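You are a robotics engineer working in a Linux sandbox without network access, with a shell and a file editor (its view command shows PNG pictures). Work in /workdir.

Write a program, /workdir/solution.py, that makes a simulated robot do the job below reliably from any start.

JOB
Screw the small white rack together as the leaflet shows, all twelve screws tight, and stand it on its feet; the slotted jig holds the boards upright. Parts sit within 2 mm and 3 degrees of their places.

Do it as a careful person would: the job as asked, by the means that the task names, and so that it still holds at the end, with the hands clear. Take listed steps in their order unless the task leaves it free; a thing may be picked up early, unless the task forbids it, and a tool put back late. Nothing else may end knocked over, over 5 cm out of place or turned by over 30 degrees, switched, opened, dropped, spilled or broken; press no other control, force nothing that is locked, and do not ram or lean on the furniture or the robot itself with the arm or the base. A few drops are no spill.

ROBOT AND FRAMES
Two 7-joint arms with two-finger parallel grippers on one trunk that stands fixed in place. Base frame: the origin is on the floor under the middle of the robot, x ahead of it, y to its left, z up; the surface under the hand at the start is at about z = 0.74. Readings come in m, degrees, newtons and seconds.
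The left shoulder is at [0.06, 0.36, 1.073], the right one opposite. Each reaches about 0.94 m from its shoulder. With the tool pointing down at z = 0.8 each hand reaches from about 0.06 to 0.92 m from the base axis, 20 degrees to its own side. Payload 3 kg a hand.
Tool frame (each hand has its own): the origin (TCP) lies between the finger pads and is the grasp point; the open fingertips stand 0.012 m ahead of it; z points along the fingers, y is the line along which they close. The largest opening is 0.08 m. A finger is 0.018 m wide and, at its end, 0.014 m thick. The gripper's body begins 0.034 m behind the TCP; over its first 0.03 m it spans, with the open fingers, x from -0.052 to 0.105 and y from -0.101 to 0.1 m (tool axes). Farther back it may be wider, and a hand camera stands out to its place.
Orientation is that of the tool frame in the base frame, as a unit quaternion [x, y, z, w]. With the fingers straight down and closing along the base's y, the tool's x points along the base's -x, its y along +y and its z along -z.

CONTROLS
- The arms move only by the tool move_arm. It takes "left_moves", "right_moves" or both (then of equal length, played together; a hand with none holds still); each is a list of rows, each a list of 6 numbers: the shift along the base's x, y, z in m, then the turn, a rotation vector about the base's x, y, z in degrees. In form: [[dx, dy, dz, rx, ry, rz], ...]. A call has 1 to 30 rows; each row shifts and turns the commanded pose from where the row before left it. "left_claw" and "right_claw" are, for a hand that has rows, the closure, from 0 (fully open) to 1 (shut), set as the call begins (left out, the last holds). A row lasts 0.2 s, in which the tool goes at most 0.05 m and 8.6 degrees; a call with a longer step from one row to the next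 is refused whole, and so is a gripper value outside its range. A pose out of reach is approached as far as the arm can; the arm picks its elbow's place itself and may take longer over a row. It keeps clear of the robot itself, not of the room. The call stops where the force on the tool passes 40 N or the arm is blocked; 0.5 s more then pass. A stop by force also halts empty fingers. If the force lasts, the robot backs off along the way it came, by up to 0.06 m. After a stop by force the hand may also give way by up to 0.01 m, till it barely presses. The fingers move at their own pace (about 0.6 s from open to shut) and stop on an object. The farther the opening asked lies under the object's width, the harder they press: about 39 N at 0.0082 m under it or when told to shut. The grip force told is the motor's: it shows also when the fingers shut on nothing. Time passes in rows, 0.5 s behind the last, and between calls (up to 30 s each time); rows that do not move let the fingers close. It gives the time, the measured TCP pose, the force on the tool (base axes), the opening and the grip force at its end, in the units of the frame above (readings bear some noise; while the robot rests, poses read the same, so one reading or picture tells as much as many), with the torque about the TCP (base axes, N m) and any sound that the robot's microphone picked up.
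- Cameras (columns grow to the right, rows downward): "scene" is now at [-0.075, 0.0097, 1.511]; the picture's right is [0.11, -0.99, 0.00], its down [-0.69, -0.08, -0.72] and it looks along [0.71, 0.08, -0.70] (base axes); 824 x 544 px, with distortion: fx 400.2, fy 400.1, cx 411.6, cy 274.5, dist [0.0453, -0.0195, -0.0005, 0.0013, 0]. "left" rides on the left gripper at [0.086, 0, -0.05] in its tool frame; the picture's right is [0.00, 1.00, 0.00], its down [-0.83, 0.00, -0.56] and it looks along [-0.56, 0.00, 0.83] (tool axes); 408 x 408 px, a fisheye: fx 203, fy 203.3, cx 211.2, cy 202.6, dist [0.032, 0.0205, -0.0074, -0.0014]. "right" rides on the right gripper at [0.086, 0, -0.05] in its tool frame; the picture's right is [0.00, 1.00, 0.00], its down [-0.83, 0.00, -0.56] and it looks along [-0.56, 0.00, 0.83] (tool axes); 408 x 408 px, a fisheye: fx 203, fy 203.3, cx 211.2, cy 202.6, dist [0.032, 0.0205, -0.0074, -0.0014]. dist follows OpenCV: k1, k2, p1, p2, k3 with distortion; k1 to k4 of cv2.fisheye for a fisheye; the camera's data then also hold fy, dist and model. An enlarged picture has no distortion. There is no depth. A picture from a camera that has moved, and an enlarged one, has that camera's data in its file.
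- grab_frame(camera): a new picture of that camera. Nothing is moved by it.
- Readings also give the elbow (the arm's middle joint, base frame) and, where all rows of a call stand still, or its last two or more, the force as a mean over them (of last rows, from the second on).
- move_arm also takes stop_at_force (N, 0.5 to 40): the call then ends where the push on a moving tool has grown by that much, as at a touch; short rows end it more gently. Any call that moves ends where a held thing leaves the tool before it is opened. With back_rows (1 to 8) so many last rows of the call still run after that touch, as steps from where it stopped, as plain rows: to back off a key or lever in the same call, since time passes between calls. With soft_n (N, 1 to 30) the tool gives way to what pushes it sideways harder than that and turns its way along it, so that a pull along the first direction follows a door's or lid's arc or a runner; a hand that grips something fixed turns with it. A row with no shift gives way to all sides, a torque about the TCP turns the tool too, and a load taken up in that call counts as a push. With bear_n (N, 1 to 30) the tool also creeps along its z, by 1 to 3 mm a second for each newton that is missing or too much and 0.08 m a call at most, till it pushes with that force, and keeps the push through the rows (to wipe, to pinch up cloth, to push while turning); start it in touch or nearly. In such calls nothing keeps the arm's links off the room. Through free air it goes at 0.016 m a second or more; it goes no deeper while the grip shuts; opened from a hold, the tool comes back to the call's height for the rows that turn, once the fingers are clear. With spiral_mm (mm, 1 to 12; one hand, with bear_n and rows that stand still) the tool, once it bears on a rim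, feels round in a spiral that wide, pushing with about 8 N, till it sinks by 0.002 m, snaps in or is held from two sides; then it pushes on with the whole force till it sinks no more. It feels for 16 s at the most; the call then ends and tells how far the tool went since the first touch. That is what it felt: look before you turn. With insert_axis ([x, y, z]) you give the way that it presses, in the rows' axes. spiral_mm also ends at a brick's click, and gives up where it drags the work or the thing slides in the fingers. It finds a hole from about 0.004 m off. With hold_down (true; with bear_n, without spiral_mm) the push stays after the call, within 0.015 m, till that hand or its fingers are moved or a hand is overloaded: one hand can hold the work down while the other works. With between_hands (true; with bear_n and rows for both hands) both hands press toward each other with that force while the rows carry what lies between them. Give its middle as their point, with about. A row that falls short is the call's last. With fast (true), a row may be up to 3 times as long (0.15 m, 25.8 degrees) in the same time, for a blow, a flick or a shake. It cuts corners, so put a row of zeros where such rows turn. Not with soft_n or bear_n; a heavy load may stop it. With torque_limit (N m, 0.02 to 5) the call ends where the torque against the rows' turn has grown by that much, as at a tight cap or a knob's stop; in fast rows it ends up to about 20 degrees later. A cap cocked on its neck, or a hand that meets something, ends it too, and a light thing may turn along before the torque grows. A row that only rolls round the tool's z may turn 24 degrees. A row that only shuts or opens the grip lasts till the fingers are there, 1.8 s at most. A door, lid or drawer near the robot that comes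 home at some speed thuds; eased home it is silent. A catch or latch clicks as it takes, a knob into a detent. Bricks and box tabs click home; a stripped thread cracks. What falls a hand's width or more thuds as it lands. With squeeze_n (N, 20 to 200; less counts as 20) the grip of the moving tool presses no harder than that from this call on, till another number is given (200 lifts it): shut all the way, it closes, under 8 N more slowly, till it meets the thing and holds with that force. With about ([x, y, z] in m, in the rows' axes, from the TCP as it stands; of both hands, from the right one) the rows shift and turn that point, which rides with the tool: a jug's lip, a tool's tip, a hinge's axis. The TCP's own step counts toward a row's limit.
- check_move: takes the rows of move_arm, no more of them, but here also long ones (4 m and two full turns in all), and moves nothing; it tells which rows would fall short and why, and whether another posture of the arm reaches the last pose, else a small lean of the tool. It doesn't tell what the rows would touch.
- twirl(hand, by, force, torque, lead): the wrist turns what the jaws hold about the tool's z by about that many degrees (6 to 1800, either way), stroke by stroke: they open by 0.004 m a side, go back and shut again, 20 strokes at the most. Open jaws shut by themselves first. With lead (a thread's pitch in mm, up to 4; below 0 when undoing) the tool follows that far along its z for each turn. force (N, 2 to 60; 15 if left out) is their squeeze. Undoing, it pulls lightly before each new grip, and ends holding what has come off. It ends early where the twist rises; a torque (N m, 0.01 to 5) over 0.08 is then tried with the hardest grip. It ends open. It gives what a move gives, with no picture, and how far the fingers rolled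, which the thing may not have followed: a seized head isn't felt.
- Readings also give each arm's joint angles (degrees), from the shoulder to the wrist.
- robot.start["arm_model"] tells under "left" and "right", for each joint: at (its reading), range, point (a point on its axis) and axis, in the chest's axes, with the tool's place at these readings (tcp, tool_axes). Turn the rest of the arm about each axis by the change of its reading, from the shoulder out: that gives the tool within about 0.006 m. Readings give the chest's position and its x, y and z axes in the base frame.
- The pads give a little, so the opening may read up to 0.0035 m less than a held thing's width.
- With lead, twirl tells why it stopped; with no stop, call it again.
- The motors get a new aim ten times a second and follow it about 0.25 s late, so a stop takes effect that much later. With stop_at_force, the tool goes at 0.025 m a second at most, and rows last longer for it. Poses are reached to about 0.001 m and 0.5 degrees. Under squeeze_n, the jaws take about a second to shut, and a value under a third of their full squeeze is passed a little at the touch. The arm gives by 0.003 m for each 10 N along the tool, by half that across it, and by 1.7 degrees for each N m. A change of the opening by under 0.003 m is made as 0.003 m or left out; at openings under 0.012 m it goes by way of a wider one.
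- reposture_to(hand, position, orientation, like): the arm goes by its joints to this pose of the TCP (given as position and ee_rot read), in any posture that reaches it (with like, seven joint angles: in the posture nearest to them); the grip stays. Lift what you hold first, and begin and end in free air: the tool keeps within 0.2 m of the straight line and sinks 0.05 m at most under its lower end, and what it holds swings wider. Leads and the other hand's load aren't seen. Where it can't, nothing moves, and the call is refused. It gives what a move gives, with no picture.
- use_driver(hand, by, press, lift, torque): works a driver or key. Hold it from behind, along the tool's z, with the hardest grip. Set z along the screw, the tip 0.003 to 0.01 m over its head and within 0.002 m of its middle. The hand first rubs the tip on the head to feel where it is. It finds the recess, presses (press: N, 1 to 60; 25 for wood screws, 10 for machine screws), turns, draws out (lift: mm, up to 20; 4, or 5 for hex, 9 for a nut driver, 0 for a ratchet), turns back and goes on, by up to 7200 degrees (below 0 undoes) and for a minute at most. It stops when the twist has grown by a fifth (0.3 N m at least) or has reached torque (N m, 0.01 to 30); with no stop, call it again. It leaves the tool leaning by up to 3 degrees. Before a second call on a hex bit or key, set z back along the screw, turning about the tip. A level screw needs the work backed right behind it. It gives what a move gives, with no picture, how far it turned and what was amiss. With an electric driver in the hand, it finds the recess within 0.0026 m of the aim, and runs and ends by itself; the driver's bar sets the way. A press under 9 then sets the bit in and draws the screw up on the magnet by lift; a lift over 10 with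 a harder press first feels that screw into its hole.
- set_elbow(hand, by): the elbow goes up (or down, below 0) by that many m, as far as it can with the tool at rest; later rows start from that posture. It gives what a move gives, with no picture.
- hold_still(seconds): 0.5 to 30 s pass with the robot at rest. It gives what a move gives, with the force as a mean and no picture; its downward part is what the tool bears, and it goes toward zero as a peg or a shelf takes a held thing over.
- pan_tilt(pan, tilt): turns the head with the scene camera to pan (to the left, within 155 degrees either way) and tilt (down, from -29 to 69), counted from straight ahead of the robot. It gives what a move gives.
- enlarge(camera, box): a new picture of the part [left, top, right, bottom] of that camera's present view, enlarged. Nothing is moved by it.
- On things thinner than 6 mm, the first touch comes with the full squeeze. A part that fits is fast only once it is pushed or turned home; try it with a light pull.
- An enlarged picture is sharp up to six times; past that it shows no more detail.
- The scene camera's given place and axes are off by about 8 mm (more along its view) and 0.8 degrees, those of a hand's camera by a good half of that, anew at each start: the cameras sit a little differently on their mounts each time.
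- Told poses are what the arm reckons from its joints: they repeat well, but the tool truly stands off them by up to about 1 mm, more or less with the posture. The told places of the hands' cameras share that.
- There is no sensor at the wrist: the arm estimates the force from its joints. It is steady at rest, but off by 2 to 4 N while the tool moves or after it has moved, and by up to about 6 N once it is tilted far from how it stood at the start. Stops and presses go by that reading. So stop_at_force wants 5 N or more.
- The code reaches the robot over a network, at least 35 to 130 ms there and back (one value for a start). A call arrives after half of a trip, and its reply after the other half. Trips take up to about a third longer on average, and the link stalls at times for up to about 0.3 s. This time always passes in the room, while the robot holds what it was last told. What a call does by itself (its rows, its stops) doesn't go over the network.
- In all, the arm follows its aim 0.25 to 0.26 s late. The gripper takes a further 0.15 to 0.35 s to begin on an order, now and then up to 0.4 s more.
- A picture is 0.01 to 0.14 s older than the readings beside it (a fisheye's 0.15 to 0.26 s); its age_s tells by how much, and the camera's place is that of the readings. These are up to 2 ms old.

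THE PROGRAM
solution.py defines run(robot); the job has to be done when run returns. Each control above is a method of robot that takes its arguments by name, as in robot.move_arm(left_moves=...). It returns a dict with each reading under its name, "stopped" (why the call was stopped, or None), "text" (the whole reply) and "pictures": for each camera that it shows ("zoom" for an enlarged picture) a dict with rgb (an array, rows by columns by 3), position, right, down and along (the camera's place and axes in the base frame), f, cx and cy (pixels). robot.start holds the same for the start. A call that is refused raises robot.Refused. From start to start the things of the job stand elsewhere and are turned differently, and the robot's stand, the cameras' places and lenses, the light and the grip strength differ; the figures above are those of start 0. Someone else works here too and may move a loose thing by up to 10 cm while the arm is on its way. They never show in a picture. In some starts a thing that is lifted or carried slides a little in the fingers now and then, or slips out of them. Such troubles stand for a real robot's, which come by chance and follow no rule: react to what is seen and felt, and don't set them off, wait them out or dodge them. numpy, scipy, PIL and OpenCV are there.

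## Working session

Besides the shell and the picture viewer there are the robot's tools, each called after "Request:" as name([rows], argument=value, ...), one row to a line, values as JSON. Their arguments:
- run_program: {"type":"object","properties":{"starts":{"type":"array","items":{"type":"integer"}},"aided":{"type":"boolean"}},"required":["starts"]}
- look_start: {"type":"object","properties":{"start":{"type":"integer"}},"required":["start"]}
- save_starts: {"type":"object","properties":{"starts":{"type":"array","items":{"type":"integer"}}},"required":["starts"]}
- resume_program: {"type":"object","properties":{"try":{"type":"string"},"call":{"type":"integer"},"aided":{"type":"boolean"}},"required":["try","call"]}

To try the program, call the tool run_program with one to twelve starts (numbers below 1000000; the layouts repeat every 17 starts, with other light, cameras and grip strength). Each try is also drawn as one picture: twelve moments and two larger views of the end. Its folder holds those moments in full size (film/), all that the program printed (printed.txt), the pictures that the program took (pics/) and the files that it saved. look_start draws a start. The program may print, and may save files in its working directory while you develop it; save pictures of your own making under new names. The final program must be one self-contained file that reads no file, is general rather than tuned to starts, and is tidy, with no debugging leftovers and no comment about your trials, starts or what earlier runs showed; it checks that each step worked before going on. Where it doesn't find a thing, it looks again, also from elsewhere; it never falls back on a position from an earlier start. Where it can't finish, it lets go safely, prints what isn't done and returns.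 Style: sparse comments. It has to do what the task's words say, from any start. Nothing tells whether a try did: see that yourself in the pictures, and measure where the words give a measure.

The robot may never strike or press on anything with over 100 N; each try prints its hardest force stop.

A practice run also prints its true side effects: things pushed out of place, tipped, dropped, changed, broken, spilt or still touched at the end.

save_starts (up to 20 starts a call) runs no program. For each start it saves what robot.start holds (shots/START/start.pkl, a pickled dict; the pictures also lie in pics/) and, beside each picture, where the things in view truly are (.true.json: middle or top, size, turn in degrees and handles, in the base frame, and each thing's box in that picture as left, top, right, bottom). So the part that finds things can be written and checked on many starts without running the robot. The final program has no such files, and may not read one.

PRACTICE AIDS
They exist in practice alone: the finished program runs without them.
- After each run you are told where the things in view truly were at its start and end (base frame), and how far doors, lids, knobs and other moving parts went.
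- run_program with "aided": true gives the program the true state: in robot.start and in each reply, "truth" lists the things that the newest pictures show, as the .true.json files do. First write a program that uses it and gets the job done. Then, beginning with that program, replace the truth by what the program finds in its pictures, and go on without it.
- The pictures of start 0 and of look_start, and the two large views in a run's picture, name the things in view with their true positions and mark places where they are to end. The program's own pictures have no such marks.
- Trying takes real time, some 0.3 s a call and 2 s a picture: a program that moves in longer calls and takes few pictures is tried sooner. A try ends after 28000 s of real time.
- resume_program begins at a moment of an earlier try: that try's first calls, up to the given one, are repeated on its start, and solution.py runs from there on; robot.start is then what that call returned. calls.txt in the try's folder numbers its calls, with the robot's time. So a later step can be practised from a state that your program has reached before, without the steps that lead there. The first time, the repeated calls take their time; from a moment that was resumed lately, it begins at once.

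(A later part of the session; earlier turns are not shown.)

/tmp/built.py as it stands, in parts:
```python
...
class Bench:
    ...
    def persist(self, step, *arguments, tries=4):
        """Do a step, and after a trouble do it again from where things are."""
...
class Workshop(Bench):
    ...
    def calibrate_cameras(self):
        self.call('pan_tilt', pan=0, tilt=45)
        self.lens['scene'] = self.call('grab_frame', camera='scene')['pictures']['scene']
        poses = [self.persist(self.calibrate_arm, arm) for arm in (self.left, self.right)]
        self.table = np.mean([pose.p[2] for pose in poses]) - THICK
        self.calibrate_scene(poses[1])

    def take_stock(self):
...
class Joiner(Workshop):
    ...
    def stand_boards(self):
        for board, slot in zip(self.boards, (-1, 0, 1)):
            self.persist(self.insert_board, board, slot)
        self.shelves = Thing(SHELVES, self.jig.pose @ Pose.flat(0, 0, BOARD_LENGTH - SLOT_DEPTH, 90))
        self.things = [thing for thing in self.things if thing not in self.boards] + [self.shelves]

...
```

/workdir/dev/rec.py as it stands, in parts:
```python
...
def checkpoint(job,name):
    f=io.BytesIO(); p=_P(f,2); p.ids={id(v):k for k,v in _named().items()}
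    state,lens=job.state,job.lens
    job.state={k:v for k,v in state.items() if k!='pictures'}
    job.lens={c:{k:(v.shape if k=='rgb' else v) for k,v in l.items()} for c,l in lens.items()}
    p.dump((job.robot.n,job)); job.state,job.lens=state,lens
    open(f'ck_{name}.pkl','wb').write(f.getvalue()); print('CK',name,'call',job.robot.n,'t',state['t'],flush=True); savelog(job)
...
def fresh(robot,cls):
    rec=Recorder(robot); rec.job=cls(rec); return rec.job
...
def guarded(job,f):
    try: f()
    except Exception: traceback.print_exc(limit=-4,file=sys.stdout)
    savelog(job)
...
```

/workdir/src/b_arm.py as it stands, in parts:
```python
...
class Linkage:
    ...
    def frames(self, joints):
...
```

```bash
cd /workdir && cat src/f_bench.py src/g_stock.py
```

```text
# ---------------------------------------------------------------- the bench

def viewpoint(target, yaw, tilt, ahead, distance):
    """The tool pose whose camera has the target `ahead` degrees before the tool's axis."""
    return Pose.holding(CAMERA.p + spin(-Y * ahead) @ Z * distance, target, attitude(yaw, tilt))


class Bench:
    """The robot, what is known of the things, and moves that keep clear of them."""

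    def __init__(self, robot):
        self.robot, self.state = robot, robot.start
        self.lens = dict(robot.start['pictures'])
        self.left, self.right = Arm(self, 'left'), Arm(self, 'right')
        self.scene_fix = Pose()
        self.table, self.table_front = 0.74, 0.4
        self.things = []

    def call(self, name, **arguments):
        try:
            reply = getattr(self.robot, name)(**arguments)
        except self.robot.Refused as refusal:
            raise Trouble(f'{name} was refused: {refusal}') from None
        if 'left_position' in reply:
            self.state = reply
        return reply

    def enlarge(self, camera, pixels, pad):
        size = np.array(self.lens[camera]['rgb'].shape[1::-1], float)
        low, high = np.clip(pixels.min(0) - pad, 0, size), np.clip(pixels.max(0) + pad, 0, size)
        half = size / 2 * np.clip(((high - low) / size).max(), 1 / 6, 1)
        middle = np.clip((low + high) / 2, half, size - half)
        box = [int(round(v)) for v in (*(middle - half), *(middle + half))]
        return self.call('enlarge', camera=camera, box=box)['pictures']['zoom']

    def scene(self, points):
        lens = self.lens['scene']
        local = (np.reshape(points, (-1, 3)) - lens['position']) @ np.c_[lens['right'], lens['down'], lens['along']]
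        view = View(self.enlarge('scene', np.array([lens['cx'], lens['cy']]) + lens['f'] * local[:, :2] / local[:, 2:], 8))
        view.pose = view.pose @ self.scene_fix
        return view

    def overview(self):
        return [self.scene([(x, y, self.table + 0.04) for x in (0.5, 1.0) for y in span])
                for span in ((-0.1, 0.68), (-0.6, 0.18))]

    def obstacles(self, without=()):
        boxes = Boxes([(self.table_front - 0.01, 1.5), (-0.9, 0.9), (self.table - 0.04, self.table)])
        for thing in self.things:
            if thing not in (*without, self.left.held, self.right.held):
                boxes += thing.solid
        return boxes

    def other(self, arm):
        return self.left if arm is self.right else self.right

    def room(self, arm, poses, boxes, width=None, start=None):
        """The least gap along the poses, from the joints `start` or in easy postures; -1 where the arm can't follow."""
        least, last = 1.0, start
        for pose in poses:
            joints = arm.links.easy(pose) if start is None else arm.links.nearest(pose, last)
            if joints is None or last is not None and abs(joints - last).max() > 45:
                return -1.0
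            last = joints
            least = min(least, (arm.hand(pose, width) + arm.links.boxes(joints)).gap(boxes))
            if least < -0.005:
                break
        return least

    def route(self, arm, start, goal, width=None, margin=0.01, without=()):
        """Poses that lead up, across and down to the goal, as low as is clear; or None."""
        boxes = self.obstacles(without) + self.other(arm).body()
        ends = [arm.links.easy(pose, 0) for pose in (start, goal)]
        if ends[1] is None:
            return None
        halfway = arm.links.frames((ends[0] + ends[1]) / 2)[-1] if ends[0] is not None else None
        for back, z in itertools.product((0, 0.08, 0.16), [0, *np.arange(self.table + 0.04, 1.25, 0.025)]):
            up, down = (pose.at_height(max(z, pose.p[2])) for pose in (start, goal))
            if z and z < min(start.p[2], goal.p[2]):
                continue
            way = [up, down]
            if back or halfway is not None and abs(ends[0] - ends[1])[6] > 100:
                R = halfway.R if halfway is not None else goal.R
                way.insert(1, Pose((up.p + down.p) / 2 - X * back, R))
            across = [pose for a, b in zip(way, way[1:]) for pose in a.toward(b, 0.025, 10)]
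            if self.room(arm, [up] + across, boxes, width) >= margin:
                return [pose for pose, before in zip(way + [goal], [start] + way) if max(pose.apart(before)) > 1e-4]
        return None

    def swing(self, arm, goal, margin=0.02):
        """Go by the joints, from and to as low above the ends as is clear, for a change of posture."""
        boxes = self.obstacles() + self.other(arm).body()
        for rise, drop in sorted(itertools.product(np.arange(0, 0.25, 0.04), repeat=2), key=sum):
            up, down = arm.aim + Z * rise, goal + Z * drop
            first, last = arm.links.nearest(up, arm.joints), arm.links.easy(down)
            if last is None:
                last = next(iter(arm.links.roomy(down)), None)
            if first is None or last is None:
                continue
            if all((arm.hand(arm.links.frames(joints)[-1]) + arm.links.boxes(joints)).gap(boxes) > margin
                   for joints in np.linspace(first, last, 25)):
                if rise:
                    arm.move(up)
                arm.reposture(down, last)
                return
        raise Trouble(f'no clear way for the {arm.side} hand')

    def travel(self, arm, goal, width=None, margin=0.01, without=(), **options):
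        way = None if arm.flipped else self.route(arm, arm.aim, goal, max(arm.width, width or 0), margin, without)
        if way is None:
            self.swing(arm, goal)
        arm.move(*way or [goal], width=width, **options)
        if arm.told.apart(goal)[0] > 0.002:
            arm.aim = arm.told
            arm.move(goal, **options)

    def park(self, arm):
        place = Pose((0.42, 0.52 if arm is self.left else -0.44, 1.06), attitude())
        if arm.aim.apart(place)[0] > 0.01:
            self.travel(arm, place)

    def survey(self, arm, target, points, stances, width=None):
        """Pictures of the points from those stances (yaw, tilt, ahead, distance, sideways) that can be reached."""
        views = []
        bearing = heading(target - arm.links.shoulder) / 2
        for yaw, tilt, ahead, distance, sideways in stances:
            for more in (0, 8, 16):
                pose = viewpoint(target, bearing + yaw, tilt + more, ahead, distance) + level(bearing + 90) * sideways
                if self.room(arm, [pose], self.obstacles() + self.other(arm).body(), OPEN) > 0.02:
                    self.travel(arm, pose, width, 0.02, rest=2)
                    views.append(arm.look(points))
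                    break
        if not views:
            raise Trouble(f'the {arm.side} camera cannot get a view')
        return views

    def touch(self, arm, place, yaw):
        """The height at which the shut fingers meet a firm surface near the place."""
        for tilt in (0, 10, 20):
            R = attitude(yaw, tilt)
            above = Pose(place + Z * (0.012 + reach_down(R)), R)
            if arm.links.easy(above - Z * 0.02) is not None:
                break
        self.travel(arm, above + Z * 0.015, width=0)
        arm.move(above, step=0.008, rest=1)
        if not arm.move(above - Z * 0.024, step=0.003, feel=True, stop_at_force=6):
            raise Trouble('nothing was felt where the frame was seen')
        height = arm.exact().p[2] - reach_down(R)
        arm.move(above + Z * 0.03)
        return height

    def calibrate(self, arm, frame):
        """Find the hand camera's true mount from the holes of a frame and a touch on it; gives the frame's pose."""
        shape = FRAMES[0]
        first = self.survey(arm, frame.p, frame.p + [(x, y, 0) for x in (-0.15, 0.15) for y in (-0.22, 0.22)],
                            [(0, 10, 15, 0.28, 0)])
        frame = locate(LADDER, first, frame.p, (0.11, 0.11), frame.yaw, 32)[0][0]
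        views = self.survey(arm, frame.p, frame(HOLES * [1.15, 1.5, 1]), [
            (0, 10, 20, 0.22, 0), (50, 10, 28, 0.26, 0), (0, 15, 20, 0.24, -0.07), (-50, 10, 28, 0.26, 0),
            (0, 15, 20, 0.24, 0.07), (0, -5, 45, 0.32, 0), (0, 25, -5, 0.32, 0), (0, 38, 5, 0.22, 0)])
        seen = [(view, marks) for view in views if (marks := hole_marks(view, shape, frame, 0.018))]
        if len(seen) < 5:
            raise Trouble('too few views of the frame to calibrate on')
        units = np.array([1e-3] * 3 + [0.1] * 3)

        def errors(change, height):
            for view, _ in seen:
                view.pose = view.tool @ CAMERA.nudged(change[:6] * units)
            moved = frame.nudged(change[6:] * units)
            return np.r_[np.concatenate([misfit(view, marks, moved) for view, marks in seen]) * 1e3,
                         change[:6] * 0.01, change[9:11] * 0.05, [(moved.p[2] - height) * 1e3] * 8 if height else []]

        fit = least_squares(errors, np.zeros(12), loss='soft_l1', f_scale=0.2, args=(None,))
        if np.percentile(abs(fit.fun), 85) > 0.4:
            raise Trouble('the views of the frame disagree')
        middle = frame.nudged(fit.x[6:] * units).p
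        height = self.touch(arm, middle, 0)
        self.note('touch', (height - middle[2]) * 1e3)
        if abs(height - middle[2]) > 0.007:
            raise Trouble('the frame is not where it was')
        fit = least_squares(errors, fit.x, loss='soft_l1', f_scale=0.2, args=(height,))
        arm.mount = CAMERA.nudged(fit.x[:6] * units)
        return frame.nudged(fit.x[6:] * units)

    def calibrate_scene(self, frame):
        """Correct the scene camera's pose by a frame whose true pose is known."""
        view = self.scene(frame(HOLES * 1.6))
        marks = hole_marks(view, FRAMES[0], locate(LADDER, [view], frame.p, (0.04, 0.04), frame.yaw, 8, 1)[0][0], 0.01)
        if marks is None or len(marks[0]) < 8:
            return
        told, units = view.pose, np.array([0.008] * 3 + [0.8] * 3)

        def errors(change):
            view.pose = told.nudged(change * units)
            return np.r_[misfit(view, marks, frame) / 3e-4, change]

        self.scene_fix = self.scene_fix.nudged(least_squares(errors, np.zeros(6), loss='soft_l1', f_scale=3).x * units)

    def persist(self, step, *arguments, tries=4):
        """Do a step, and after a trouble do it again from where things are."""
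        for attempt in range(1, tries + 1):
            try:
                return step(*arguments)
            except Trouble as trouble:
                if attempt == tries:
                    raise
                self.note(f'{trouble}; trying again')

    def note(self, *words):
        print(f'{self.state["t"]:6.1f}', *words, flush=True)


# ---------------------------------------------------------------- taking stock

def block(name, *spans, pose=Pose()):
    return Thing(Shape(name, Boxes(*spans)), pose)


def facing(pose, yaw):
    """Of a symmetric thing's two poses, the one that heads nearer to the yaw."""
    return pose if abs(wrap(pose.yaw - yaw)) <= 90 else pose.turned(spin(Z * 180))


class Workshop(Bench):
    """Finds the things and keeps track of them."""

    def __init__(self, robot):
        super().__init__(robot)
        self.loose, self.tight, self.jig_home = [], [], None

    def clear_view(self):
        for arm in sorted((self.left, self.right), key=lambda arm: abs(arm.told.p[1])):
            self.park(arm)
        return self.overview()

    def find(self, shape, views, height, turn=90, count=3):
        found = locate(shape, views, np.array([0.75, 0.05, self.table + height]), (0.25, 0.6), turn=turn, count=count)
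        if found[0][1] < 0.25:
            raise Trouble(f'cannot find the {shape.name}')
        return [pose for pose, _ in found]

    def find_frames(self, views):
        first, *others = self.find(LADDER, views, 0.02, count=5)
        second = next((pose for pose in others if pose.apart(first)[0] > 0.13), None)
        if second is None:
            raise Trouble('cannot find both frames')
        return sorted((first, second), key=lambda pose: abs(pose.p[1]))

    def find_table_front(self, views, limit):
        """The first long edge of the table top that lies nearer than the limit."""
        points = grid(Pose((limit - 0.1, 0, self.table)), (0.1, 0.35), 0.002)
        strength = cue_map('edge', views, points)[..., 0].mean(0)
        columns = np.nonzero(strength > 0.6 * strength.max())[0]
        return points[0, columns[-1], 0]

    def calibrate_arm(self, arm):
        top = self.table
        self.things = [block('unknown', [(0.55, 1.1), (-0.5, 0.65), (top, top + 0.11)],
                             [(0.78, 1.1), (-0.45, 0.3), (top, top + 0.23)])]
        views = self.clear_view()
        near, far = self.find_frames(views)
        holder = self.find(HOLDER, views, 0, turn=30)[0]
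        self.things = [block('unknown', [(0.5, 1.1), (-0.6, 0.65), (top, top + 0.015)],
                             [(near.p[0] + 0.05, 1.1), (-0.6, 0.65), (top, top + 0.045)],
                             [(0.55, 1.1), (far.p[1] + 0.05, 0.7), (top, top + 0.11)],
                             [(holder.p[0] + 0.04, 1.1), (-0.7, holder.p[1] + 0.1), (top, top + 0.23)])]
        frame = self.calibrate(arm, near)
        self.park(arm)
        return frame

    def calibrate_cameras(self):
        self.call('pan_tilt', pan=0, tilt=45)
        self.lens['scene'] = self.call('grab_frame', camera='scene')['pictures']['scene']
        poses = [self.persist(self.calibrate_arm, arm) for arm in (self.left, self.right)]
        self.table = np.mean([pose.p[2] for pose in poses]) - THICK
        self.calibrate_scene(poses[1])

    def take_stock(self):
        views, top = self.clear_view(), self.table
        self.frames = [Thing(shape, pose.at_height(top + height))
                       for shape, pose, height in zip(FRAMES, self.find_frames(views), (THICK, CLEATS + THICK))]
        self.jig = Thing(JIG, self.find(JIG, views, JIG_HEIGHT)[0])
        self.holder = Thing(HOLDER, self.find(HOLDER, views, 0, turn=30)[0])
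        self.driver = Thing(DRIVER, self.holder.pose @ Pose(DRIVER_HOLE))
        self.hand_driver = Thing(Shape('hand driver', HAND_DRIVER), self.holder.pose)
        boards = self.find(BOARDS, views, 0.008 + BOARD_WIDTH / 2)[0]
        self.boards = [Thing(BOARD, boards @ Pose(Y * y)) for y in (-0.05, 0, 0.05)]
        self.table_front = self.find_table_front(views, min(thing.corners(0)[:, 0].min()
                                                            for thing in (self.holder, self.jig)) - 0.02)
        insert = block('insert', [(-0.15, 0.15), (-0.24, 0.1), (-0.056, -0.047)], pose=boards)
        behind = self.jig.corners(0)[:, 0].max()
        self.things = [*self.frames, self.jig, self.holder, self.driver, self.hand_driver, *self.boards, insert,
                       block('leaflet', [(behind + 0.01, 1.2), (-0.3, 0.35), (top, top + 0.27)])]
        middle = (self.holder.corners(0)[:, 1].max() + insert.corners(0)[:, 1].min()) / 2
        self.work_place = Pose((self.table_front + 0.085, middle + 0.02, top + JIG_HEIGHT))

    def others(self, *things):
        return self.obstacles(things)

    def fit(self, thing, views, free=LEVEL, reach=0.006):
        """Update a thing's pose from the views, if they bear it out. Holes count before edges."""
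        shape, pose, cover = thing.shape, thing.pose, self.others(thing)
        for arm in (self.left, self.right):
            cover += arm.hand(arm.told, load=arm.held is not thing)
        good, by_edges = False, shape not in FRAMES or self.loose
        if by_edges:
            pose, share, count = refine(shape, views, pose, free, (reach, 0.003, 0.0015, 0.001), cover=cover)
            good = count >= 40 and share > 0.4
            self.note('edges', shape.name, good, count, round(share, 2), pose.p.round(4), spin_of(pose.R).round(2))
        if len(shape.holes) and not (shape in FRAMES and by_edges):
            rough = pose if good else refine(shape, views, thing.pose, FLAT, (reach,), hole_marks)[0]
            fine, share, count = refine(shape, views, rough, free, (0.003, 0.002), hole_marks)
            self.note('holes', shape.name, count, round(share, 2), fine.p.round(4), spin_of(fine.R).round(2))
            if count >= 8 and share > 0.7:
                good, pose = True, fine
        if good:
            thing.pose = pose
        return good

    def glance(self, arm, thing):
        """Close pictures of a thing from where the hand is."""
        if thing.shape in (*FRAMES, SHELVES):
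            return [arm.look(thing.pose(rectangle((u - 0.014, u + 0.014), (-0.055, 0.055))[:, 0])) for u in (-PITCH, 0, PITCH)]
        if thing is arm.held and thing.shape is BOARD:
            return [arm.look(thing.pose(Boxes([span, (-0.012, 0.012), (0.04, 0.055)]).corners()))
                    for span in ((-0.09, -0.03), (0.03, 0.09))]
        return [arm.look(thing.corners())]

    def check_grip(self, arm, free):
        """Measure how the held thing sits in the fingers."""
        thing = arm.held
        views = self.glance(arm, thing)
        thing.pose = views[0].tool @ arm.grip
        if not self.fit(thing, views, free):
            return False
        arm.grip = views[0].tool.inverse() @ thing.pose
        return True

    def sight(self, arm, thing, stances, free=LEVEL, width=None):
        """Measure a thing with the hand's camera, searching around if it has moved."""
        for attempt in range(3):
            views = self.survey(arm, thing.pose.p, thing.corners(0.02 + 0.05 * attempt), stances, width)
            if self.fit(thing, views, free):
                return views
            searched = LADDER if thing.shape in FRAMES else thing.shape
            for views in (views, self.clear_view() if attempt else []):
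                if not views:
                    continue
                last = thing.pose
                thing.pose = facing(locate(searched, views, last.p, (0.13, 0.13), last.yaw, 40)[0][0], last.yaw)
                if self.fit(thing, views, FLAT, 0.01):
                    break
                thing.pose = last
        raise Trouble(f'cannot find the {thing.shape.name} again')
```

```bash
cd /workdir && cat src/h_parts.py src/i_screws.py src/j_driving.py; cat dev/b.sh dev/rec.py dev/off.py dev/show.py
```

```text
# ---------------------------------------------------------------- frames, jig and boards

def frame_grips():
    """Tool poses on a lying frame with the width they meet, the best first."""
    places = [(0, 0, 90, 0.016), (0.04, 0.0555, 0, THICK), (0.04, -0.0555, 0, THICK)]
    for (u, v, yaw, width), tilt, side, roll in itertools.product(places, (10, 25, 35), (0, 180), (0, 180)):
        R = attitude(yaw + side, tilt, roll)
        yield Pose((u, v, reach_down(R) - 0.012), R), width


BOARD_GRIP = Pose((-0.01, 0, BOARD_WIDTH / 2 - 0.013), attitude(0, 10))
UPRIGHT = spin(Y * 90) @ spin(X * 180)
FROM_ABOVE = [(0, 15, 10, 0.26, 0)]


class Joiner(Workshop):
    """Handles the frames, the jig and the boards."""

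    def choose(self, arm, thing, grips, goals):
        """A grip that serves both where the thing is and at one of the goals."""
        boxes = self.others(thing)
        for (grip, width), goal in itertools.product(grips, goals):
            if all(self.room(arm, [pose @ grip + Z * 0.04, pose @ grip], boxes, width + 0.014) > 0.001
                   for pose in (thing.pose, goal)):
                return grip, width, goal
        raise Trouble(f'no grip on the {thing.shape.name} is within reach')

    def grasp(self, arm, thing, grip, width, hover=0.04, free=LEVEL):
        """Hover over the grip, look once more, go down and shut the fingers."""
        self.travel(arm, thing.pose @ grip + Z * hover, width=width + 0.014, rest=2)
        before = thing.pose
        if not self.fit(thing, self.glance(arm, thing), free) or before.apart(thing.pose)[0] > 0.01:
            raise Trouble(f'the {thing.shape.name} is not where it was')
        goal = thing.pose @ grip
        arm.move(goal + Z * 0.014, step=0.02)
        arm.move(goal, step=0.005, stop_at_force=12)
        arm.take(thing, width)

    def set_down(self, arm, goal, width, hover=0.03):
        tool = arm.carrying(goal)
        self.travel(arm, tool + Z * hover)
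        arm.move(tool + Z * 0.008, step=0.015)
        arm.move(tool - Z * 0.002, step=0.003, feel=True, stop_at_force=8)
        arm.release(width)
        arm.back_off(Z * 0.04)

    def inspect_frame(self, frame):
        """Measure a frame and see which way its round corner lies."""
        self.sight(self.left, frame, FROM_ABOVE, FREE)
        ends = [self.left.look(frame.pose(rectangle((u - 0.05, u + 0.05), (-0.08, 0.08))[:, 0])) for u in (-0.145, 0.145)]
        frame.shape, frame.pose = identify_frame(ends, frame.pose)

    def clear_work_place(self):
        """Lay the first frame on the second."""
        arm, (first, second) = self.left, self.frames
        for frame in (second, first):
            self.inspect_frame(frame)
        if first.shape is second.shape:
            raise Trouble('the frames do not look like a pair')
        goals = [second.pose @ Pose((0.02, 0, THICK), spin(Z * turn)) @ Pose(-X * 0.02) for turn in (0, 180)]
        grip, width, goal = self.choose(arm, first, frame_grips(), goals)
        self.grasp(arm, first, grip, width)
        arm.move(arm.aim + Z * 0.03, step=0.015)
        self.set_down(arm, goal, width + 0.014)

    def fetch_jig(self):
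        """Drag the jig to the work place with the open fingertips on its top."""
        arm, jig, goal = self.left, self.jig, self.work_place
        for attempt in range(4):
            self.sight(arm, jig, [(0, 25, 5, 0.26, 0)], FLAT, OPEN)
            self.jig_home = self.jig_home or jig.pose
            distance, angle = jig.pose.apart(goal)
            if distance < 0.012 and angle < 5:
                return
            R = attitude(0, 30)
            grip = Pose((-0.01, 0, reach_down(R)), R)
            self.travel(arm, jig.pose @ grip + Z * 0.025)
            arm.move(jig.pose @ grip, step=0.008)
            press = dict(bear_n=26, insert_axis=[0, 0, -1], feel=True)
            arm.move(rest=4, **press)
            arm.move(goal @ grip + unit(goal.p - jig.pose.p) * 0.005, step=0.008, turn=1.5, **press)
            arm.back_off(Z * 0.04)
            jig.pose = goal
        raise Trouble('the jig does not slide')

    def in_slot(self, slot):
        return self.jig.pose @ Pose((0, slot * PITCH, BOARD_LENGTH / 2 - SLOT_DEPTH), UPRIGHT)

    def insert_board(self, board, slot):
        arm, foot = self.left, X * BOARD_LENGTH / 2
        self.sight(arm, board, FROM_ABOVE, FLAT)
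        self.grasp(arm, board, BOARD_GRIP, THICK, free=FLAT)
        arm.move(arm.aim + Z * 0.045, step=0.015)
        self.travel(arm, arm.carrying(self.in_slot(slot)) + Z * (SLOT_DEPTH + 0.008), rest=2)
        for _ in range(4):
            if not self.fit(self.jig, self.glance(arm, self.jig), FLAT):
                raise Trouble('the jig is not where it was')
            self.check_grip(arm, FREE[[0, 2, 4]])
            seat = arm.carrying(self.in_slot(slot))
            arm.settle(seat + Z * (SLOT_DEPTH + 0.004), arm.grip(foot))
            arm.move(arm.aim - Z * (SLOT_DEPTH + 0.007), step=0.005, feel=True, stop_at_force=8)
            self.note('left', arm.told.p - seat.p)
            if arm.told.p[2] > seat.p[2] + 0.003:
                arm.move(rest=3, feel=True, bear_n=10, spiral_mm=3, insert_axis=[0, 0, -1])
                self.note('spiral', arm.told.p - seat.p)
            if arm.told.p[2] < seat.p[2] + 0.003:
                break
            arm.back_off(Z * (seat.p[2] + SLOT_DEPTH + 0.008 - arm.told.p[2]), step=0.008, rest=2)
        else:
            raise Trouble('the board does not go into its slot')
        arm.release(0.034)
        arm.back_off(self.jig.pose.R @ [-0.05, 0, 0.01], step=0.02)
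        board.pose = self.in_slot(slot)

    def stand_boards(self):
        for board, slot in zip(self.boards, (-1, 0, 1)):
            self.persist(self.insert_board, board, slot)
        self.shelves = Thing(SHELVES, self.jig.pose @ Pose.flat(0, 0, BOARD_LENGTH - SLOT_DEPTH, 90))
        self.things = [thing for thing in self.things if thing not in self.boards] + [self.shelves]

    def find_holes(self, thing):
        """Where the six holes of the standing boards or of a frame on them are, seen from close above."""
        arm = self.left
        self.sight(arm, thing, [(0, 15, -3, 0.17, 0)], FLAT, OPEN)
        views = self.glance(arm, thing)
        if not self.fit(thing, views):
            raise Trouble(f'cannot measure the {thing.shape.name}')
        places = thing.pose(HOLES)
        for k, place in enumerate(places):
            pixel = find_hole(views[k // 2], Pose(place), thing.shape.radius, 0.002)
            if pixel is not None:
                places[k] = views[k // 2].hit(pixel, place)
        self.note('holes at', (thing.pose.local(places) - HOLES)[:, :2].ravel() * 1e3)
        return places

    def lay_frame(self, frame):
        """Lay the frame on the boards with its holes over their pilot holes."""
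        arm, shelves = self.left, self.shelves
        pilots = self.find_holes(shelves)
        self.sight(arm, frame, FROM_ABOVE, FREE)
        goal = shelves.pose + Z * THICK
        for attempt in range(3):
            grip, width, _ = self.choose(arm, frame, frame_grips(), [goal])
            self.grasp(arm, frame, grip, width, free=FREE)
            arm.move(arm.aim + Z * (0.004 if attempt else 0.03), step=0.004 if attempt else 0.015, rest=2)
            if not attempt:
                self.travel(arm, arm.carrying(goal) + Z * 0.02, rest=2)
            self.check_grip(arm, FREE)
            arm.move(arm.carrying(goal) + Z * 0.003, step=0.008, rest=2)
            arm.settle(arm.carrying(goal) + Z * 0.003, arm.grip.p, 3)
            arm.move(arm.aim - Z * 0.003, step=0.002, rest=1)
            arm.release(width + 0.012)
            arm.back_off(Z * 0.03, step=0.01)
            frame.pose = goal
            self.misses = (pilots - self.find_holes(frame)) * [1, 1, 0]
            self.note('misses', self.misses[:, :2].ravel() * 1e3)
            if np.linalg.norm((goal(HOLES) - frame.pose(HOLES))[:, :2], axis=1).max() < 0.0011:
                break
        self.frame, self.loose, self.tight = frame, [], []


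# ---------------------------------------------------------------- handling screws

HEAD_WIDTH = 0.0066
CARRY_TILT = 25


def tiles(arm, pose, half, size=0.19):
    """Close pictures that cover a rectangle."""
    xs, ys = (np.linspace(-h, h, 1 + int(np.ceil(2 * h / size))) for h in half)
    return [arm.look(pose(rectangle(x, y)[:, 0]), 6) for x in zip(xs, xs[1:]) for y in zip(ys, ys[1:])]


def stands(screw):
    return screw.R[2, 2] > 0.9


def pinches(screw, floors):
    """Tool poses that take a lying screw by its head, as (cost, pose, opening), the best first.

    A screw that lies askew is swung into line by the pads as they shut."""
    spine = screw(np.linspace(0, TIP, 31))
    radii = np.interp(np.arange(31), [0, 1, 4], [HEAD_RADIUS, HEAD_RADIUS, SHANK_RADIUS])
    head, way = screw(-Z * 0.0006), heading(-screw.R[:, 2])
    found = []
    for floor, skew, back, tilt, offset in itertools.product(
            floors, range(-90, 90, 10), (0, 180), (0, 9, -9, 16, -16), (0, -0.003, 0.003, -0.006, 0.006)):
        R, slope = attitude(way + skew + back, tilt), np.sin(np.radians(tilt))
        flat = attitude(way + skew + back)
        x, y, _ = ((spine - head) @ flat + X * offset).T
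        edge = floor + 0.009 * abs(slope) - np.clip(x, -0.009, 0.009) * slope
        between = abs(x) < 0.0105 + radii
        last = np.nonzero(between)[0][-1]
        bite = head[2] - edge[0]
        if not 0.002 < bite < 0.012:
            continue
        low, high = (y - radii)[between].min(), (y + radii)[between].max()
        cost = ((skew / 35) ** 2 + (tilt / 14) ** 2 + (offset / 0.004) ** 2 + 0.3 * (back == 0) + 3 * (abs(x[-1]) < 0.012)
                + abs(skew) / 30 * max(0, edge[last] + 0.0005 - spine[last, 2]) / 0.0005)
        pad = np.array([offset, -(low + high) / 2, FINGERTIP - bite])
        found.append((cost, Pose.holding(pad, head, R), max(high - low + 0.005, 0.013)))
    return sorted(found, key=lambda pinch: pinch[0])


class Fitter(Joiner):
    """Finds the screws and puts them into holes."""

    def floors(self):
        return self.table + np.array([0, PLATE, BLOCK])

    def floor_at(self, point):
        inside = [(abs(self.holder.pose.local(point) - c) < h)[:2].all() for c, h in zip(HOLDER.solid.c, HOLDER.solid.h)]
        return self.table + (STAND if inside[2] else BLOCK if inside[1] else PLATE if inside[0] else 0)

    def count_screws(self, views):
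        holder, cover = self.holder.pose, self.others(*self.screws).grown([0.0012, 0.0012, -0.001])
        found = [Pose(head) for head in holder(HOLDER.holes) + Z * (PLATE + SCREW_LENGTH - BLOCK)
                 if head_shows(views, head, cover) > 0.75]
        fits = [fit_screw(views, pose, cover)
                for height, half in ((0, (0.24, 0.2)), (PLATE, (0.15, 0.1)), (BLOCK, (0.15, 0.1)))
                for pose, _ in lying_screws(views, holder.p + Z * height, half, cover)]
        for pose, score in sorted(fits, key=lambda fit: -fit[1]):
            lowest = min(end[2] - self.floor_at(end) for end in (pose.p, pose(TIP)))
            if score > 0.72 and -0.003 < lowest < 0.007 and all(overlap(pose, other) < 0.5 for other in found):
                found.append(pose)
        return found

    def scan_holder(self):
        arm, holder = self.right, self.holder
        views = []
        for ahead, sideways in ((-0.03, 0.15), (0.04, 0.03), (-0.03, -0.15)):
            self.survey(arm, holder.pose([ahead, sideways, 0]), holder.corners(), [(0, 15, -1, 0.31, 0)])
            views += tiles(arm, holder.pose @ Pose(-X * 0.025), (0.19, 0.18))
        if not self.fit(holder, views, reach=0.008):
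            raise Trouble('the screw holder is not where it was')
        self.things = [thing for thing in self.things if thing.shape is not SCREW]
        self.things += [Thing(SCREW, pose) for pose in self.count_screws(views)]

    @property
    def screws(self):
        return [thing for thing in self.things if thing.shape is SCREW]

    def plan_pinch(self, screw, limit=12):
        arm, boxes = self.right, self.others(screw)
        for cost, pose, opening in pinches(screw.pose, self.floors()):
            if cost > limit:
                break
            if (arm.hand(pose + Z * 0.003, opening).gap(boxes) > 0.0015
                    and self.room(arm, [pose + Z * z for z in (0.003, 0.02, 0.04)], boxes, opening) > 0.0015):
                return cost, pose, opening
        return None

    def rest(self, pose):
        """A lying screw's pose with its ends put on the floor under them, where they nearly are."""
        ends = [end + Z * (gap if abs(gap := self.floor_at(end) + height - end[2]) < 0.003 else 0)
                for end, height in ((pose.p, HEAD_RADIUS), (pose(TIP), SHANK_RADIUS))]
        return screw_at(*ends)

    def pinch(self, screw):
        arm = self.right
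        screw.pose = self.rest(screw.pose)
        cost, pose, opening = self.plan_pinch(screw)
        self.note('pinch', round(cost, 1), pose.local(screw.pose([[0, 0, 0], TIP])).round(4).tolist(), opening)
        self.travel(arm, pose + Z * 0.03, width=opening, rest=2)
        view = arm.look(screw.corners(0.008))
        fitted, score = fit_screw([view], screw.pose, self.others(screw) + arm.hand(view.tool), freedom(screw.pose, (X, Y), [Z]))
        self.note('hover', score, (fitted.p - screw.pose.p) * 1e3, arm.width)
        if score < 0.5:
            raise Trouble('the screw is not where it was')
        pose = fitted @ screw.pose.inverse() @ pose
        screw.pose = fitted
        arm.move(pose + Z * 0.008, step=0.012, rest=2)
        arm.settle(pose + Z * 0.006, 0.0008, 1, lever=0.01)
        arm.move(arm.aim - Z * 0.011, step=0.003, feel=True, stop_at_force=6)
        self.note('down', (arm.exact().p - pose.p) * 1e3)
        arm.move(width=0, squeeze_n=20, feel=True)
        self.note('width', arm.width)
        arm.held, arm.grip, arm.held_width = screw, arm.told.inverse() @ screw.pose, arm.width
        arm.back_off(Z * 0.03, step=0.012, rest=2)
        arm.look(arm.told(Boxes([(-0.035, 0.035), (-0.015, 0.015), (0, 0.02)]).corners()))

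    def pivot(self):
        """Swing the pinched screw upright by drawing it over an edge of the holder's block."""
        arm, holder = self.right, self.holder.pose
        head = arm.grip.p
        if arm.grip(TIP)[0] > head[0]:
            edge, yaw, roll, last = holder([-0.0025, 0, BLOCK]), holder.yaw + 180, 180, -CARRY_TILT
        else:
            edge, yaw, roll, last = holder([-0.1375, 0, BLOCK]), holder.yaw, 0, CARRY_TILT
        path = [Pose.holding(head, edge - level(yaw) * back + Z * up, attitude(yaw, -33, roll))
                for back, up in ((0.032, 0.008), (0.022, 0.01), (0.014, 0.017), (0.002, 0.021))]
        self.travel(arm, path[0] + Z * 0.025, margin=0.004)
        arm.move(path[0], step=0.012)
        arm.move(*path[1:], Pose.holding(head, path[-1](head), attitude(yaw, last, roll)), step=0.004, turn=6, about=head)
        arm.move(arm.aim + Z * 0.025 - level(yaw) * 0.004, step=0.012, rest=2)
        arm.grip = Pose(head, arm.aim.R.T)
        arm.look(arm.told(Boxes([(-0.015, 0.025), (-0.015, 0.015), (0, 0.04)]).corners()))

    def watch(self, point):
        """Put the left camera where it sees the point from the side."""
        arm = self.left
        for yaw, tilt, distance in itertools.product((-80, -65), (35, 25, 45), (0.34, 0.42)):
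            pose = viewpoint(point, yaw, tilt, 70 - tilt, distance)
            if self.room(arm, [pose], self.obstacles() + self.right.body(), OPEN) > 0.02:
                if arm.aim.apart(pose)[0] > 0.005:
                    self.travel(arm, pose, OPEN, 0.015, rest=2)
                return
        raise Trouble('the left camera cannot get a side view')

    def views_of_hole(self, hole, radius, points):
        """Pictures from both hands, shifted so that they show the hole at its place, and the right one's shift."""
        views = [arm.look(points) for arm in (self.right, self.left)]
        shifts = []
        for view in views:
            pixel = find_hole(view, Pose(hole), radius, 0.006)
            if pixel is None:
                raise Trouble('the hole is not where it was')
            ray = view.rays(pixel)
            shifts.append(np.cross(ray, np.cross(hole - view.pose.p, ray)))
            view.pose = view.pose + shifts[-1]
        self.note('shifts', np.array(shifts) * 1e3)
        return views, shifts[0]

    def drop(self, hole, radius, yaw, depth):
        """Lower the upright screw into a hole and let it go."""
        arm = self.right
        screw, R = arm.held, attitude(yaw, CARRY_TILT)
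        self.watch(hole)
        self.travel(arm, Pose.holding(arm.grip(TIP), hole + Z * 0.02, R), margin=0.005)
        arm.move(arm.aim - Z * 0.012, step=0.008, rest=2)
        views, shift = self.views_of_hole(hole, radius, np.vstack([screw.corners(0.005), hole - Z * 0.008]))
        tool = views[0].tool + shift
        pose, score = fit_screw(views, tool @ arm.grip, arm.hand(tool, load=False), reaches=(0.005, 0.0025, 0.0012, 0.0008))
        self.note('in hand', round(score, 2), (pose.p - (tool @ arm.grip).p) * 1e3, spin_of(pose.R @ (tool @ arm.grip).R.T), pose(TIP / 2))
        trn(self, 'black', hole)
        arm.grip = tool.inverse() @ pose
        tip = arm.grip(TIP)
        R = spin_between(pose.R[:, 2], Z) @ tool.R
        self.note('settled', arm.settle(Pose.holding(tip, hole - shift + Z * 0.003, R), 0.0005, 3, about=tip, lever=0.01))
        arm.look(screw.corners(0.008)); self.left.look(screw.corners(0.008)); trn(self, 'black', hole)
        stopped = arm.move(arm.aim - Z * (depth + 0.003), step=0.003, feel=True, stop_at_force=7)
        self.note('in', stopped, (arm.told(tip) - hole) * 1e3, arm.force)
        arm.look(screw.corners(0.008)); trn(self, 'black', hole)
        arm.release(0.016)
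        arm.back_off(Z * 0.03, step=0.012)
        self.left.look(screw.corners(0.012)); trn(self, 'black', hole)


# ---------------------------------------------------------------- driving screws

DRIVER_GRIP = Pose((0, 0, 0.198), attitude(0, 35))


class Driller(Fitter):
    """Works the electric driver."""

    def take_driver(self):
        arm, driver = self.right, self.driver
        driver.pose = self.holder.pose @ Pose(DRIVER_HOLE)
        goal = driver.pose @ DRIVER_GRIP
        self.travel(arm, goal - goal.R[:, 2] * 0.06, width=0.066, rest=2)
        arm.look(driver.corners())
        self.left.look(driver.corners())
        arm.move(goal, step=0.01, stop_at_force=10)
        arm.take(driver, 0.042, squeeze_n=200)
        self.note('driver', arm.width, arm.force)
        arm.move(arm.aim + Z * 0.075, step=0.008, stop_at_force=20)
#!/bin/bash
# b.sh [checkpoint.pkl] <<< code : all src + dev helpers + CK + stdin -> solution.py
cd /workdir; { cat src/[a-y]_*.py dev/rec.py; if [ -n "$1" ]; then python -c "import base64,zlib,sys;print('CK=zlib.decompress(base64.b64decode(%r))'%base64.b64encode(zlib.compress(open('$1','rb').read())).decode())"; fi; cat -; } > solution.py; python -m py_compile solution.py

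import pickle,time,io,sys,types,base64,zlib,traceback
np.set_printoptions(precision=4,suppress=True,linewidth=170)
class Recorder:
    """dev only: keeps pictures, with tags, and truth"""
    def __init__(s,robot,n=0): s.r=robot; s.start=robot.start; s.Refused=robot.Refused; s.log=[]; s.tag=''; s.truth=[]; s.n=n; s.job=None
    def __getattr__(s,name):
        def f(**k):
            s.n+=1
            r=getattr(s.r,name)(**k)
            if 'truth' in r: s.truth=r['truth']
            s.last=r
            if name=='enlarge' and s.job is not None:
                j=s.job; s.log.append(dict(tag=s.tag,cam=k['camera'],n=s.n,truth=r.get('truth'),t=j.state['t'],
                    mount=(j.scene_fix if k['camera']=='scene' else getattr(j,k['camera']).mount).__dict__,
                    things=[(t.shape.name,t.pose.p,t.pose.R) for t in j.things],width={a.side:a.width for a in(j.left,j.right)}))
            return r
        return f
def _named():
    d={k:v for k,v in globals().items() if isinstance(v,(type,Shape)) and not k.startswith('_') and (isinstance(v,Shape) or v.__module__==Pose.__module__)}
    d.update({'FRAMES0':FRAMES[0],'FRAMES1':FRAMES[1]}); return d
class _P(pickle.Pickler):
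    def persistent_id(s,o):
        if isinstance(o,Recorder): return 'rec'
        return s.ids.get(id(o))
def checkpoint(job,name):
    f=io.BytesIO(); p=_P(f,2); p.ids={id(v):k for k,v in _named().items()}
    state,lens=job.state,job.lens
    job.state={k:v for k,v in state.items() if k!='pictures'}
    job.lens={c:{k:(v.shape if k=='rgb' else v) for k,v in l.items()} for c,l in lens.items()}
    p.dump((job.robot.n,job)); job.state,job.lens=state,lens
    open(f'ck_{name}.pkl','wb').write(f.getvalue()); print('CK',name,'call',job.robot.n,'t',state['t'],flush=True); savelog(job)
def savelog(job): pickle.dump(job.robot.log,open('log.pkl','wb'))
def restore(robot,data):
    rec=Recorder(robot); d=_named()
    class U(pickle.Unpickler):
        def persistent_load(s,k): return rec if k=='rec' else d[k]
    rec.n,job=U(io.BytesIO(data)).load(); rec.job=job
    for l in job.lens.values(): l['rgb']=np.zeros(l['rgb'],np.uint8)
    return job
def fresh(robot,cls):
    rec=Recorder(robot); rec.job=cls(rec); return rec.job
def tru(job,word):
    for t in job.robot.truth:
        if word in t['name'] and 'size' in t: print('   T',t['name'],t['centre'],t['yaw'],t['tilt'])
def guarded(job,f):
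    try: f()
    except Exception: traceback.print_exc(limit=-4,file=sys.stdout)
    savelog(job)
def trn(job,word,near,r=0.03):
    for t in job.robot.truth:
        if word in t['name'] and 'size' in t and np.linalg.norm(np.array(t['centre'])-near)<r: print('   T',t['name'],t['centre'],'tilt',t['tilt'])
import sys,glob,json,pickle,time,os
src=''.join(open(f).read() for f in sorted(glob.glob('/workdir/src/[a-y]_*.py')))
open('/tmp/built.py','w').write(src); exec(compile(src,'/tmp/built.py','exec'))
np.set_printoptions(precision=4,suppress=True,linewidth=170)
def pic(f):
    z=json.load(open(f[:-4]+'.json')); z['rgb']=cv2.imread(f)[:,:,::-1].copy(); return z
def load(f,mount=None): return View(pic(f),mount)
def bgr(log,gain=1): return np.clip((np.exp(log)-12)*gain,0,255).astype(np.uint8)[:,:,::-1].copy()
def tile(ims,cols,out='/tmp/a.png',sc=1):
    ims=[cv2.cvtColor(i,cv2.COLOR_GRAY2BGR) if i.ndim==2 else i for i in ims]
    if sc!=1: ims=[cv2.resize(i,None,fx=sc,fy=sc,interpolation=cv2.INTER_AREA if sc<1 else cv2.INTER_CUBIC) for i in ims]
    H=max(i.shape[0] for i in ims); W=max(i.shape[1] for i in ims); M=np.zeros((-(-len(ims)//cols)*H,cols*W,3),np.uint8)
    for k,i in enumerate(ims): M[k//cols*H:k//cols*H+i.shape[0],k%cols*W:k%cols*W+i.shape[1]]=i
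    cv2.imwrite(out,M)
def truth(layout):
    T={}
    for c in('scene','left','right'):
        for t in json.load(open(f'/workdir/shots/{layout}/pics/000_{c}.true.json'))['things']: T[(t['name'],tuple(t['centre']))]=t
    return list(T.values())
def draw(im,v,segs,col=(0,255,0)):
    for s in segs:
        a,b=v.project(np.array(s[:2]))*8
        if max(abs(a).max(),abs(b).max())<1e6: cv2.line(im,tuple(int(x) for x in a),tuple(int(x) for x in b),col,1,cv2.LINE_AA,3)
    return im
exec(open('/workdir/dev/rec.py').read())
class _Dummy:
    start={}; Refused=Exception
def ck(f): return restore(_Dummy(),open(f,'rb').read())
def runviews(run):
    """[(log entry, View)] of a run folder"""
    L=pickle.load(open(f'{run}/log.pkl','rb')); fs=sorted(glob.glob(f'{run}/pics/*zoom.png'),key=lambda f:int(os.path.basename(f).split('_')[0]))
    fs=fs[-len(L):] if len(fs)>len(L) else fs; out=[]
    for l,f in zip(L,fs):
        if l['cam']=='scene': v=load(f); v.pose=v.pose@Pose(**l['mount'])
        else: v=load(f,Pose(**l['mount']))
        l['file']=f; out.append((l,v))
    return out
exec(open('dev/off.py').read())
V=runviews(sys.argv[1])
ims=[bgr(v.log,1.3) for l,v in V if l['tag'] in sys.argv[2].split(',')]
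print(len(ims))
if len(sys.argv)>4: ims=eval('ims[%s]'%sys.argv[4])
tile(ims,int(sys.argv[3]),sc=float(sys.argv[5]) if len(sys.argv)>5 else 1)
```

```bash
cd /workdir && dev/b.sh <<'EOF'
def run(robot):
    j=fresh(robot,Driller)
    def go():
        j.calibrate_cameras(); j.take_stock(); checkpoint(j,'stock')
        print(j.work_place.p, j.table, j.table_front)
        j.persist(j.clear_work_place); j.persist(j.fetch_jig); j.stand_boards(); checkpoint(j,'boards')
        j.persist(j.lay_frame,j.frames[0]); checkpoint(j,'frame')
    guarded(j,go)
EOF
```

```text
(no output)
```

Request:
run_program(starts=[18])

```text
start 18: the program ran to its end; ended at 282 s after 242 calls; force stops 0; side effects: none; picture: runs/033_start18/film.png
truly, at the start (base frame, m): small ladder frame middle [0.645, 0.0, 0.747], turned -90.0 degrees; small shelf board middle [0.75, 0.464, 0.795], turned -4.0 degrees; small shelf board middle [0.746, 0.415, 0.795], turned -4.0 degrees; small shelf board middle [0.743, 0.365, 0.795], turned -4.0 degrees; small ladder frame middle [0.735, 0.258, 0.765], turned -4.0 degrees; black screw middle [0.646, -0.18, 0.743], turned 124.0 degrees; slotted jig middle [0.787, 0.015, 0.76], turned -91.0 degrees; shelf board insert middle [0.741, 0.34, 0.755], turned -94.0 degrees; screw holder middle [0.73, -0.3, 0.775], turned -90.0 degrees; cross screwdriver middle [0.824, -0.345, 0.843], turned -90.0 degrees; electric cross screwdriver middle [0.822, -0.256, 0.901], turned -90.0 degrees; way bar (green end pushed in: it drives in; red: o middle [0.817, -0.256, 0.85], slid to 0.005 (shut -0.005, open 0.005); electric cross screwdriver shaft middle [0.823, -0.255, 0.797], turned to -0.1 degrees (shut 0.0, open 360.0)
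truly, at the end (base frame, m): small ladder frame middle [0.622, 0.022, 0.925], turned 92.0 degrees; small shelf board middle [0.618, 0.1, 0.833], turned -88.0 degrees; small shelf board middle [0.622, 0.001, 0.833], turned 95.0 degrees; small shelf board middle [0.625, -0.099, 0.833], turned 92.0 degrees; small ladder frame middle [0.735, 0.258, 0.765], turned -4.0 degrees; black screw middle [0.646, -0.18, 0.743], turned 124.0 degrees; slotted jig middle [0.622, 0.0, 0.76], turned -88.0 degrees; electric cross screwdriver middle [0.822, -0.256, 0.901], turned -90.0 degrees; way bar (green end pushed in: it drives in; red: o middle [0.817, -0.256, 0.85], slid to 0.005 (shut -0.005, open 0.005); desk fan speed dial middle [0.3, -0.795, 0.997], turned to 0.0 degrees (shut 0.0, open 120.0); electric cross screwdriver shaft middle [0.823, -0.255, 0.797], turned to -0.1 degrees (shut 0.0, open 360.0); cross screwdriver middle [0.824, -0.345, 0.843], turned -90.0 degrees; screw holder middle [0.73, -0.3, 0.775], turned -90.0 degrees; desk fan middle [0.3, -0.865, 1.149], turned -180.0 degrees; rack leaflet middle [1.038, 0.077, 0.873], turned -89.0 degrees
truly, parts that move: way bar (green end pushed in: it drives in; red: o slides from -5 (shut) to 5 (open) mm: 5 at the start, 5 to 5 on the way, 5 at the end; electric cross screwdriver shaft turns from 0 (shut) to 360 (open) degrees: -0.1 at the start, -0.1 to -0.1 on the way, -0.1 at the end; desk fan speed dial turns from 0 (shut) to 120 (open) degrees: 0 at the start, 0 to 0 on the way, 0 at the end
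7]
 158.6 left [ 0.0003 -0.001  -0.0031]
 167.2 edges board True 107 0.67 [0.7523 0.465  0.7954] [ 0.    0.   -4.12]
 168.9 edges board True 109 0.8 [0.7493 0.465  0.7954] [ 0.    0.   -4.17]
 180.5 edges jig True 71 0.65 [0.6201 0.001  0.7799] [0.   0.   2.26]
 180.5 edges board True 91 0.45 [0.6168 0.1004 0.874 ] [ 126.56    2.44 -126.02]
 185.5 left [ 0.     -0.0007 -0.0008]
CK boards call 156 t 188.7
 195.3 edges boards False 90 0.39 [0.6206 0.0022 0.9179] [ 0.    0.   91.82]
 195.3 holes boards 12 1.0 [0.6208 0.0008 0.9179] [ 0.    0.   91.68]
 195.3 edges boards True 181 0.7 [0.6209 0.0011 0.9175] [ 0.    0.   91.73]
 195.3 holes boards 14 1.0 [0.621  0.0012 0.9168] [ 0.    0.   91.79]
 195.3 holes at [ 0.2062  0.1324 -0.4262  0.1654  0.1573 -0.3469 -0.4215 -0.441   0.2383  0.0689 -0.1184 -0.0179]
 198.4 holes first frame 12 1.0 [0.7133 0.2609 0.7853] [-0.12  0.18 -4.19]
 201.9 holes first frame 12 1.0 [0.7123 0.2605 0.7858] [ 0.07 -0.01 -4.11]
 218.4 holes first frame 10 1.0 [ 0.6204 -0.0004  0.9512] [ 0.18 -0.4  91.71]
 232.5 holes first frame 12 1.0 [0.6217 0.0037 0.9308] [ 0.    0.   91.68]
 232.5 holes first frame 12 1.0 [0.6218 0.0037 0.9316] [ 0.    0.   91.67]
 232.5 holes at [-0.0204  0.0343 -0.0735  0.0077  0.0472 -0.0271  0.0558 -0.0607 -0.0839  0.1057  0.037  -0.021 ]
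 232.5 misses [-0.7253 -2.2699 -0.7631 -2.9667 -0.5112 -2.3795 -0.4289 -3.0806 -1.0073 -2.1829 -1.0291 -2.7771]
 238.5 holes first frame 12 1.0 [0.6213 0.0024 0.932 ] [ 0.31 -0.1  91.68]
 243.5 holes first frame 10 1.0 [0.6208 0.0008 0.9356] [ 0.29 -0.04 91.58]
 255.8 holes first frame 12 1.0 [0.6216 0.0023 0.9308] [ 0.    0.   91.61]
 255.8 holes first frame 12 1.0 [0.6219 0.0026 0.9319] [ 0.    0.   91.61]
 255.8 holes at [ 0.008   0.004  -0.0208  0.0017  0.0014 -0.0143  0.0235 -0.0356 -0.0877  0.065   0.0618 -0.0228]
 255.8 misses [-0.658  -1.0882 -0.6693 -1.8656 -0.505  -1.1252 -0.4084 -1.8966 -1.1553 -0.9752 -1.1359 -1.6538]
 261.7 holes first frame 12 1.0 [0.6216 0.0012 0.9318] [ 0.32 -0.11 91.65]
 266.8 holes first frame 10 1.0 [ 0.621  -0.0004  0.9356] [ 0.19 -0.03 91.54]
 281.2 holes first frame 12 1.0 [0.622  0.0024 0.9308] [ 0.    0.   91.97]
 281.2 holes first frame 12 1.0 [0.6223 0.0025 0.9317] [ 0.    0.   91.99]
 281.2 holes at [-0.0046  0.0229 -0.059  -0.0042  0.0447 -0.0244  0.0534 -0.06   -0.1014  0.0786  0.036  -0.0096]
 281.2 misses [-1.7441 -1.2588 -1.7928 -1.64   -0.9548 -1.3319 -0.8845 -1.719  -0.9207 -1.1026 -0.9129 -1.3984]
CK frame call 242 t 281.2
```

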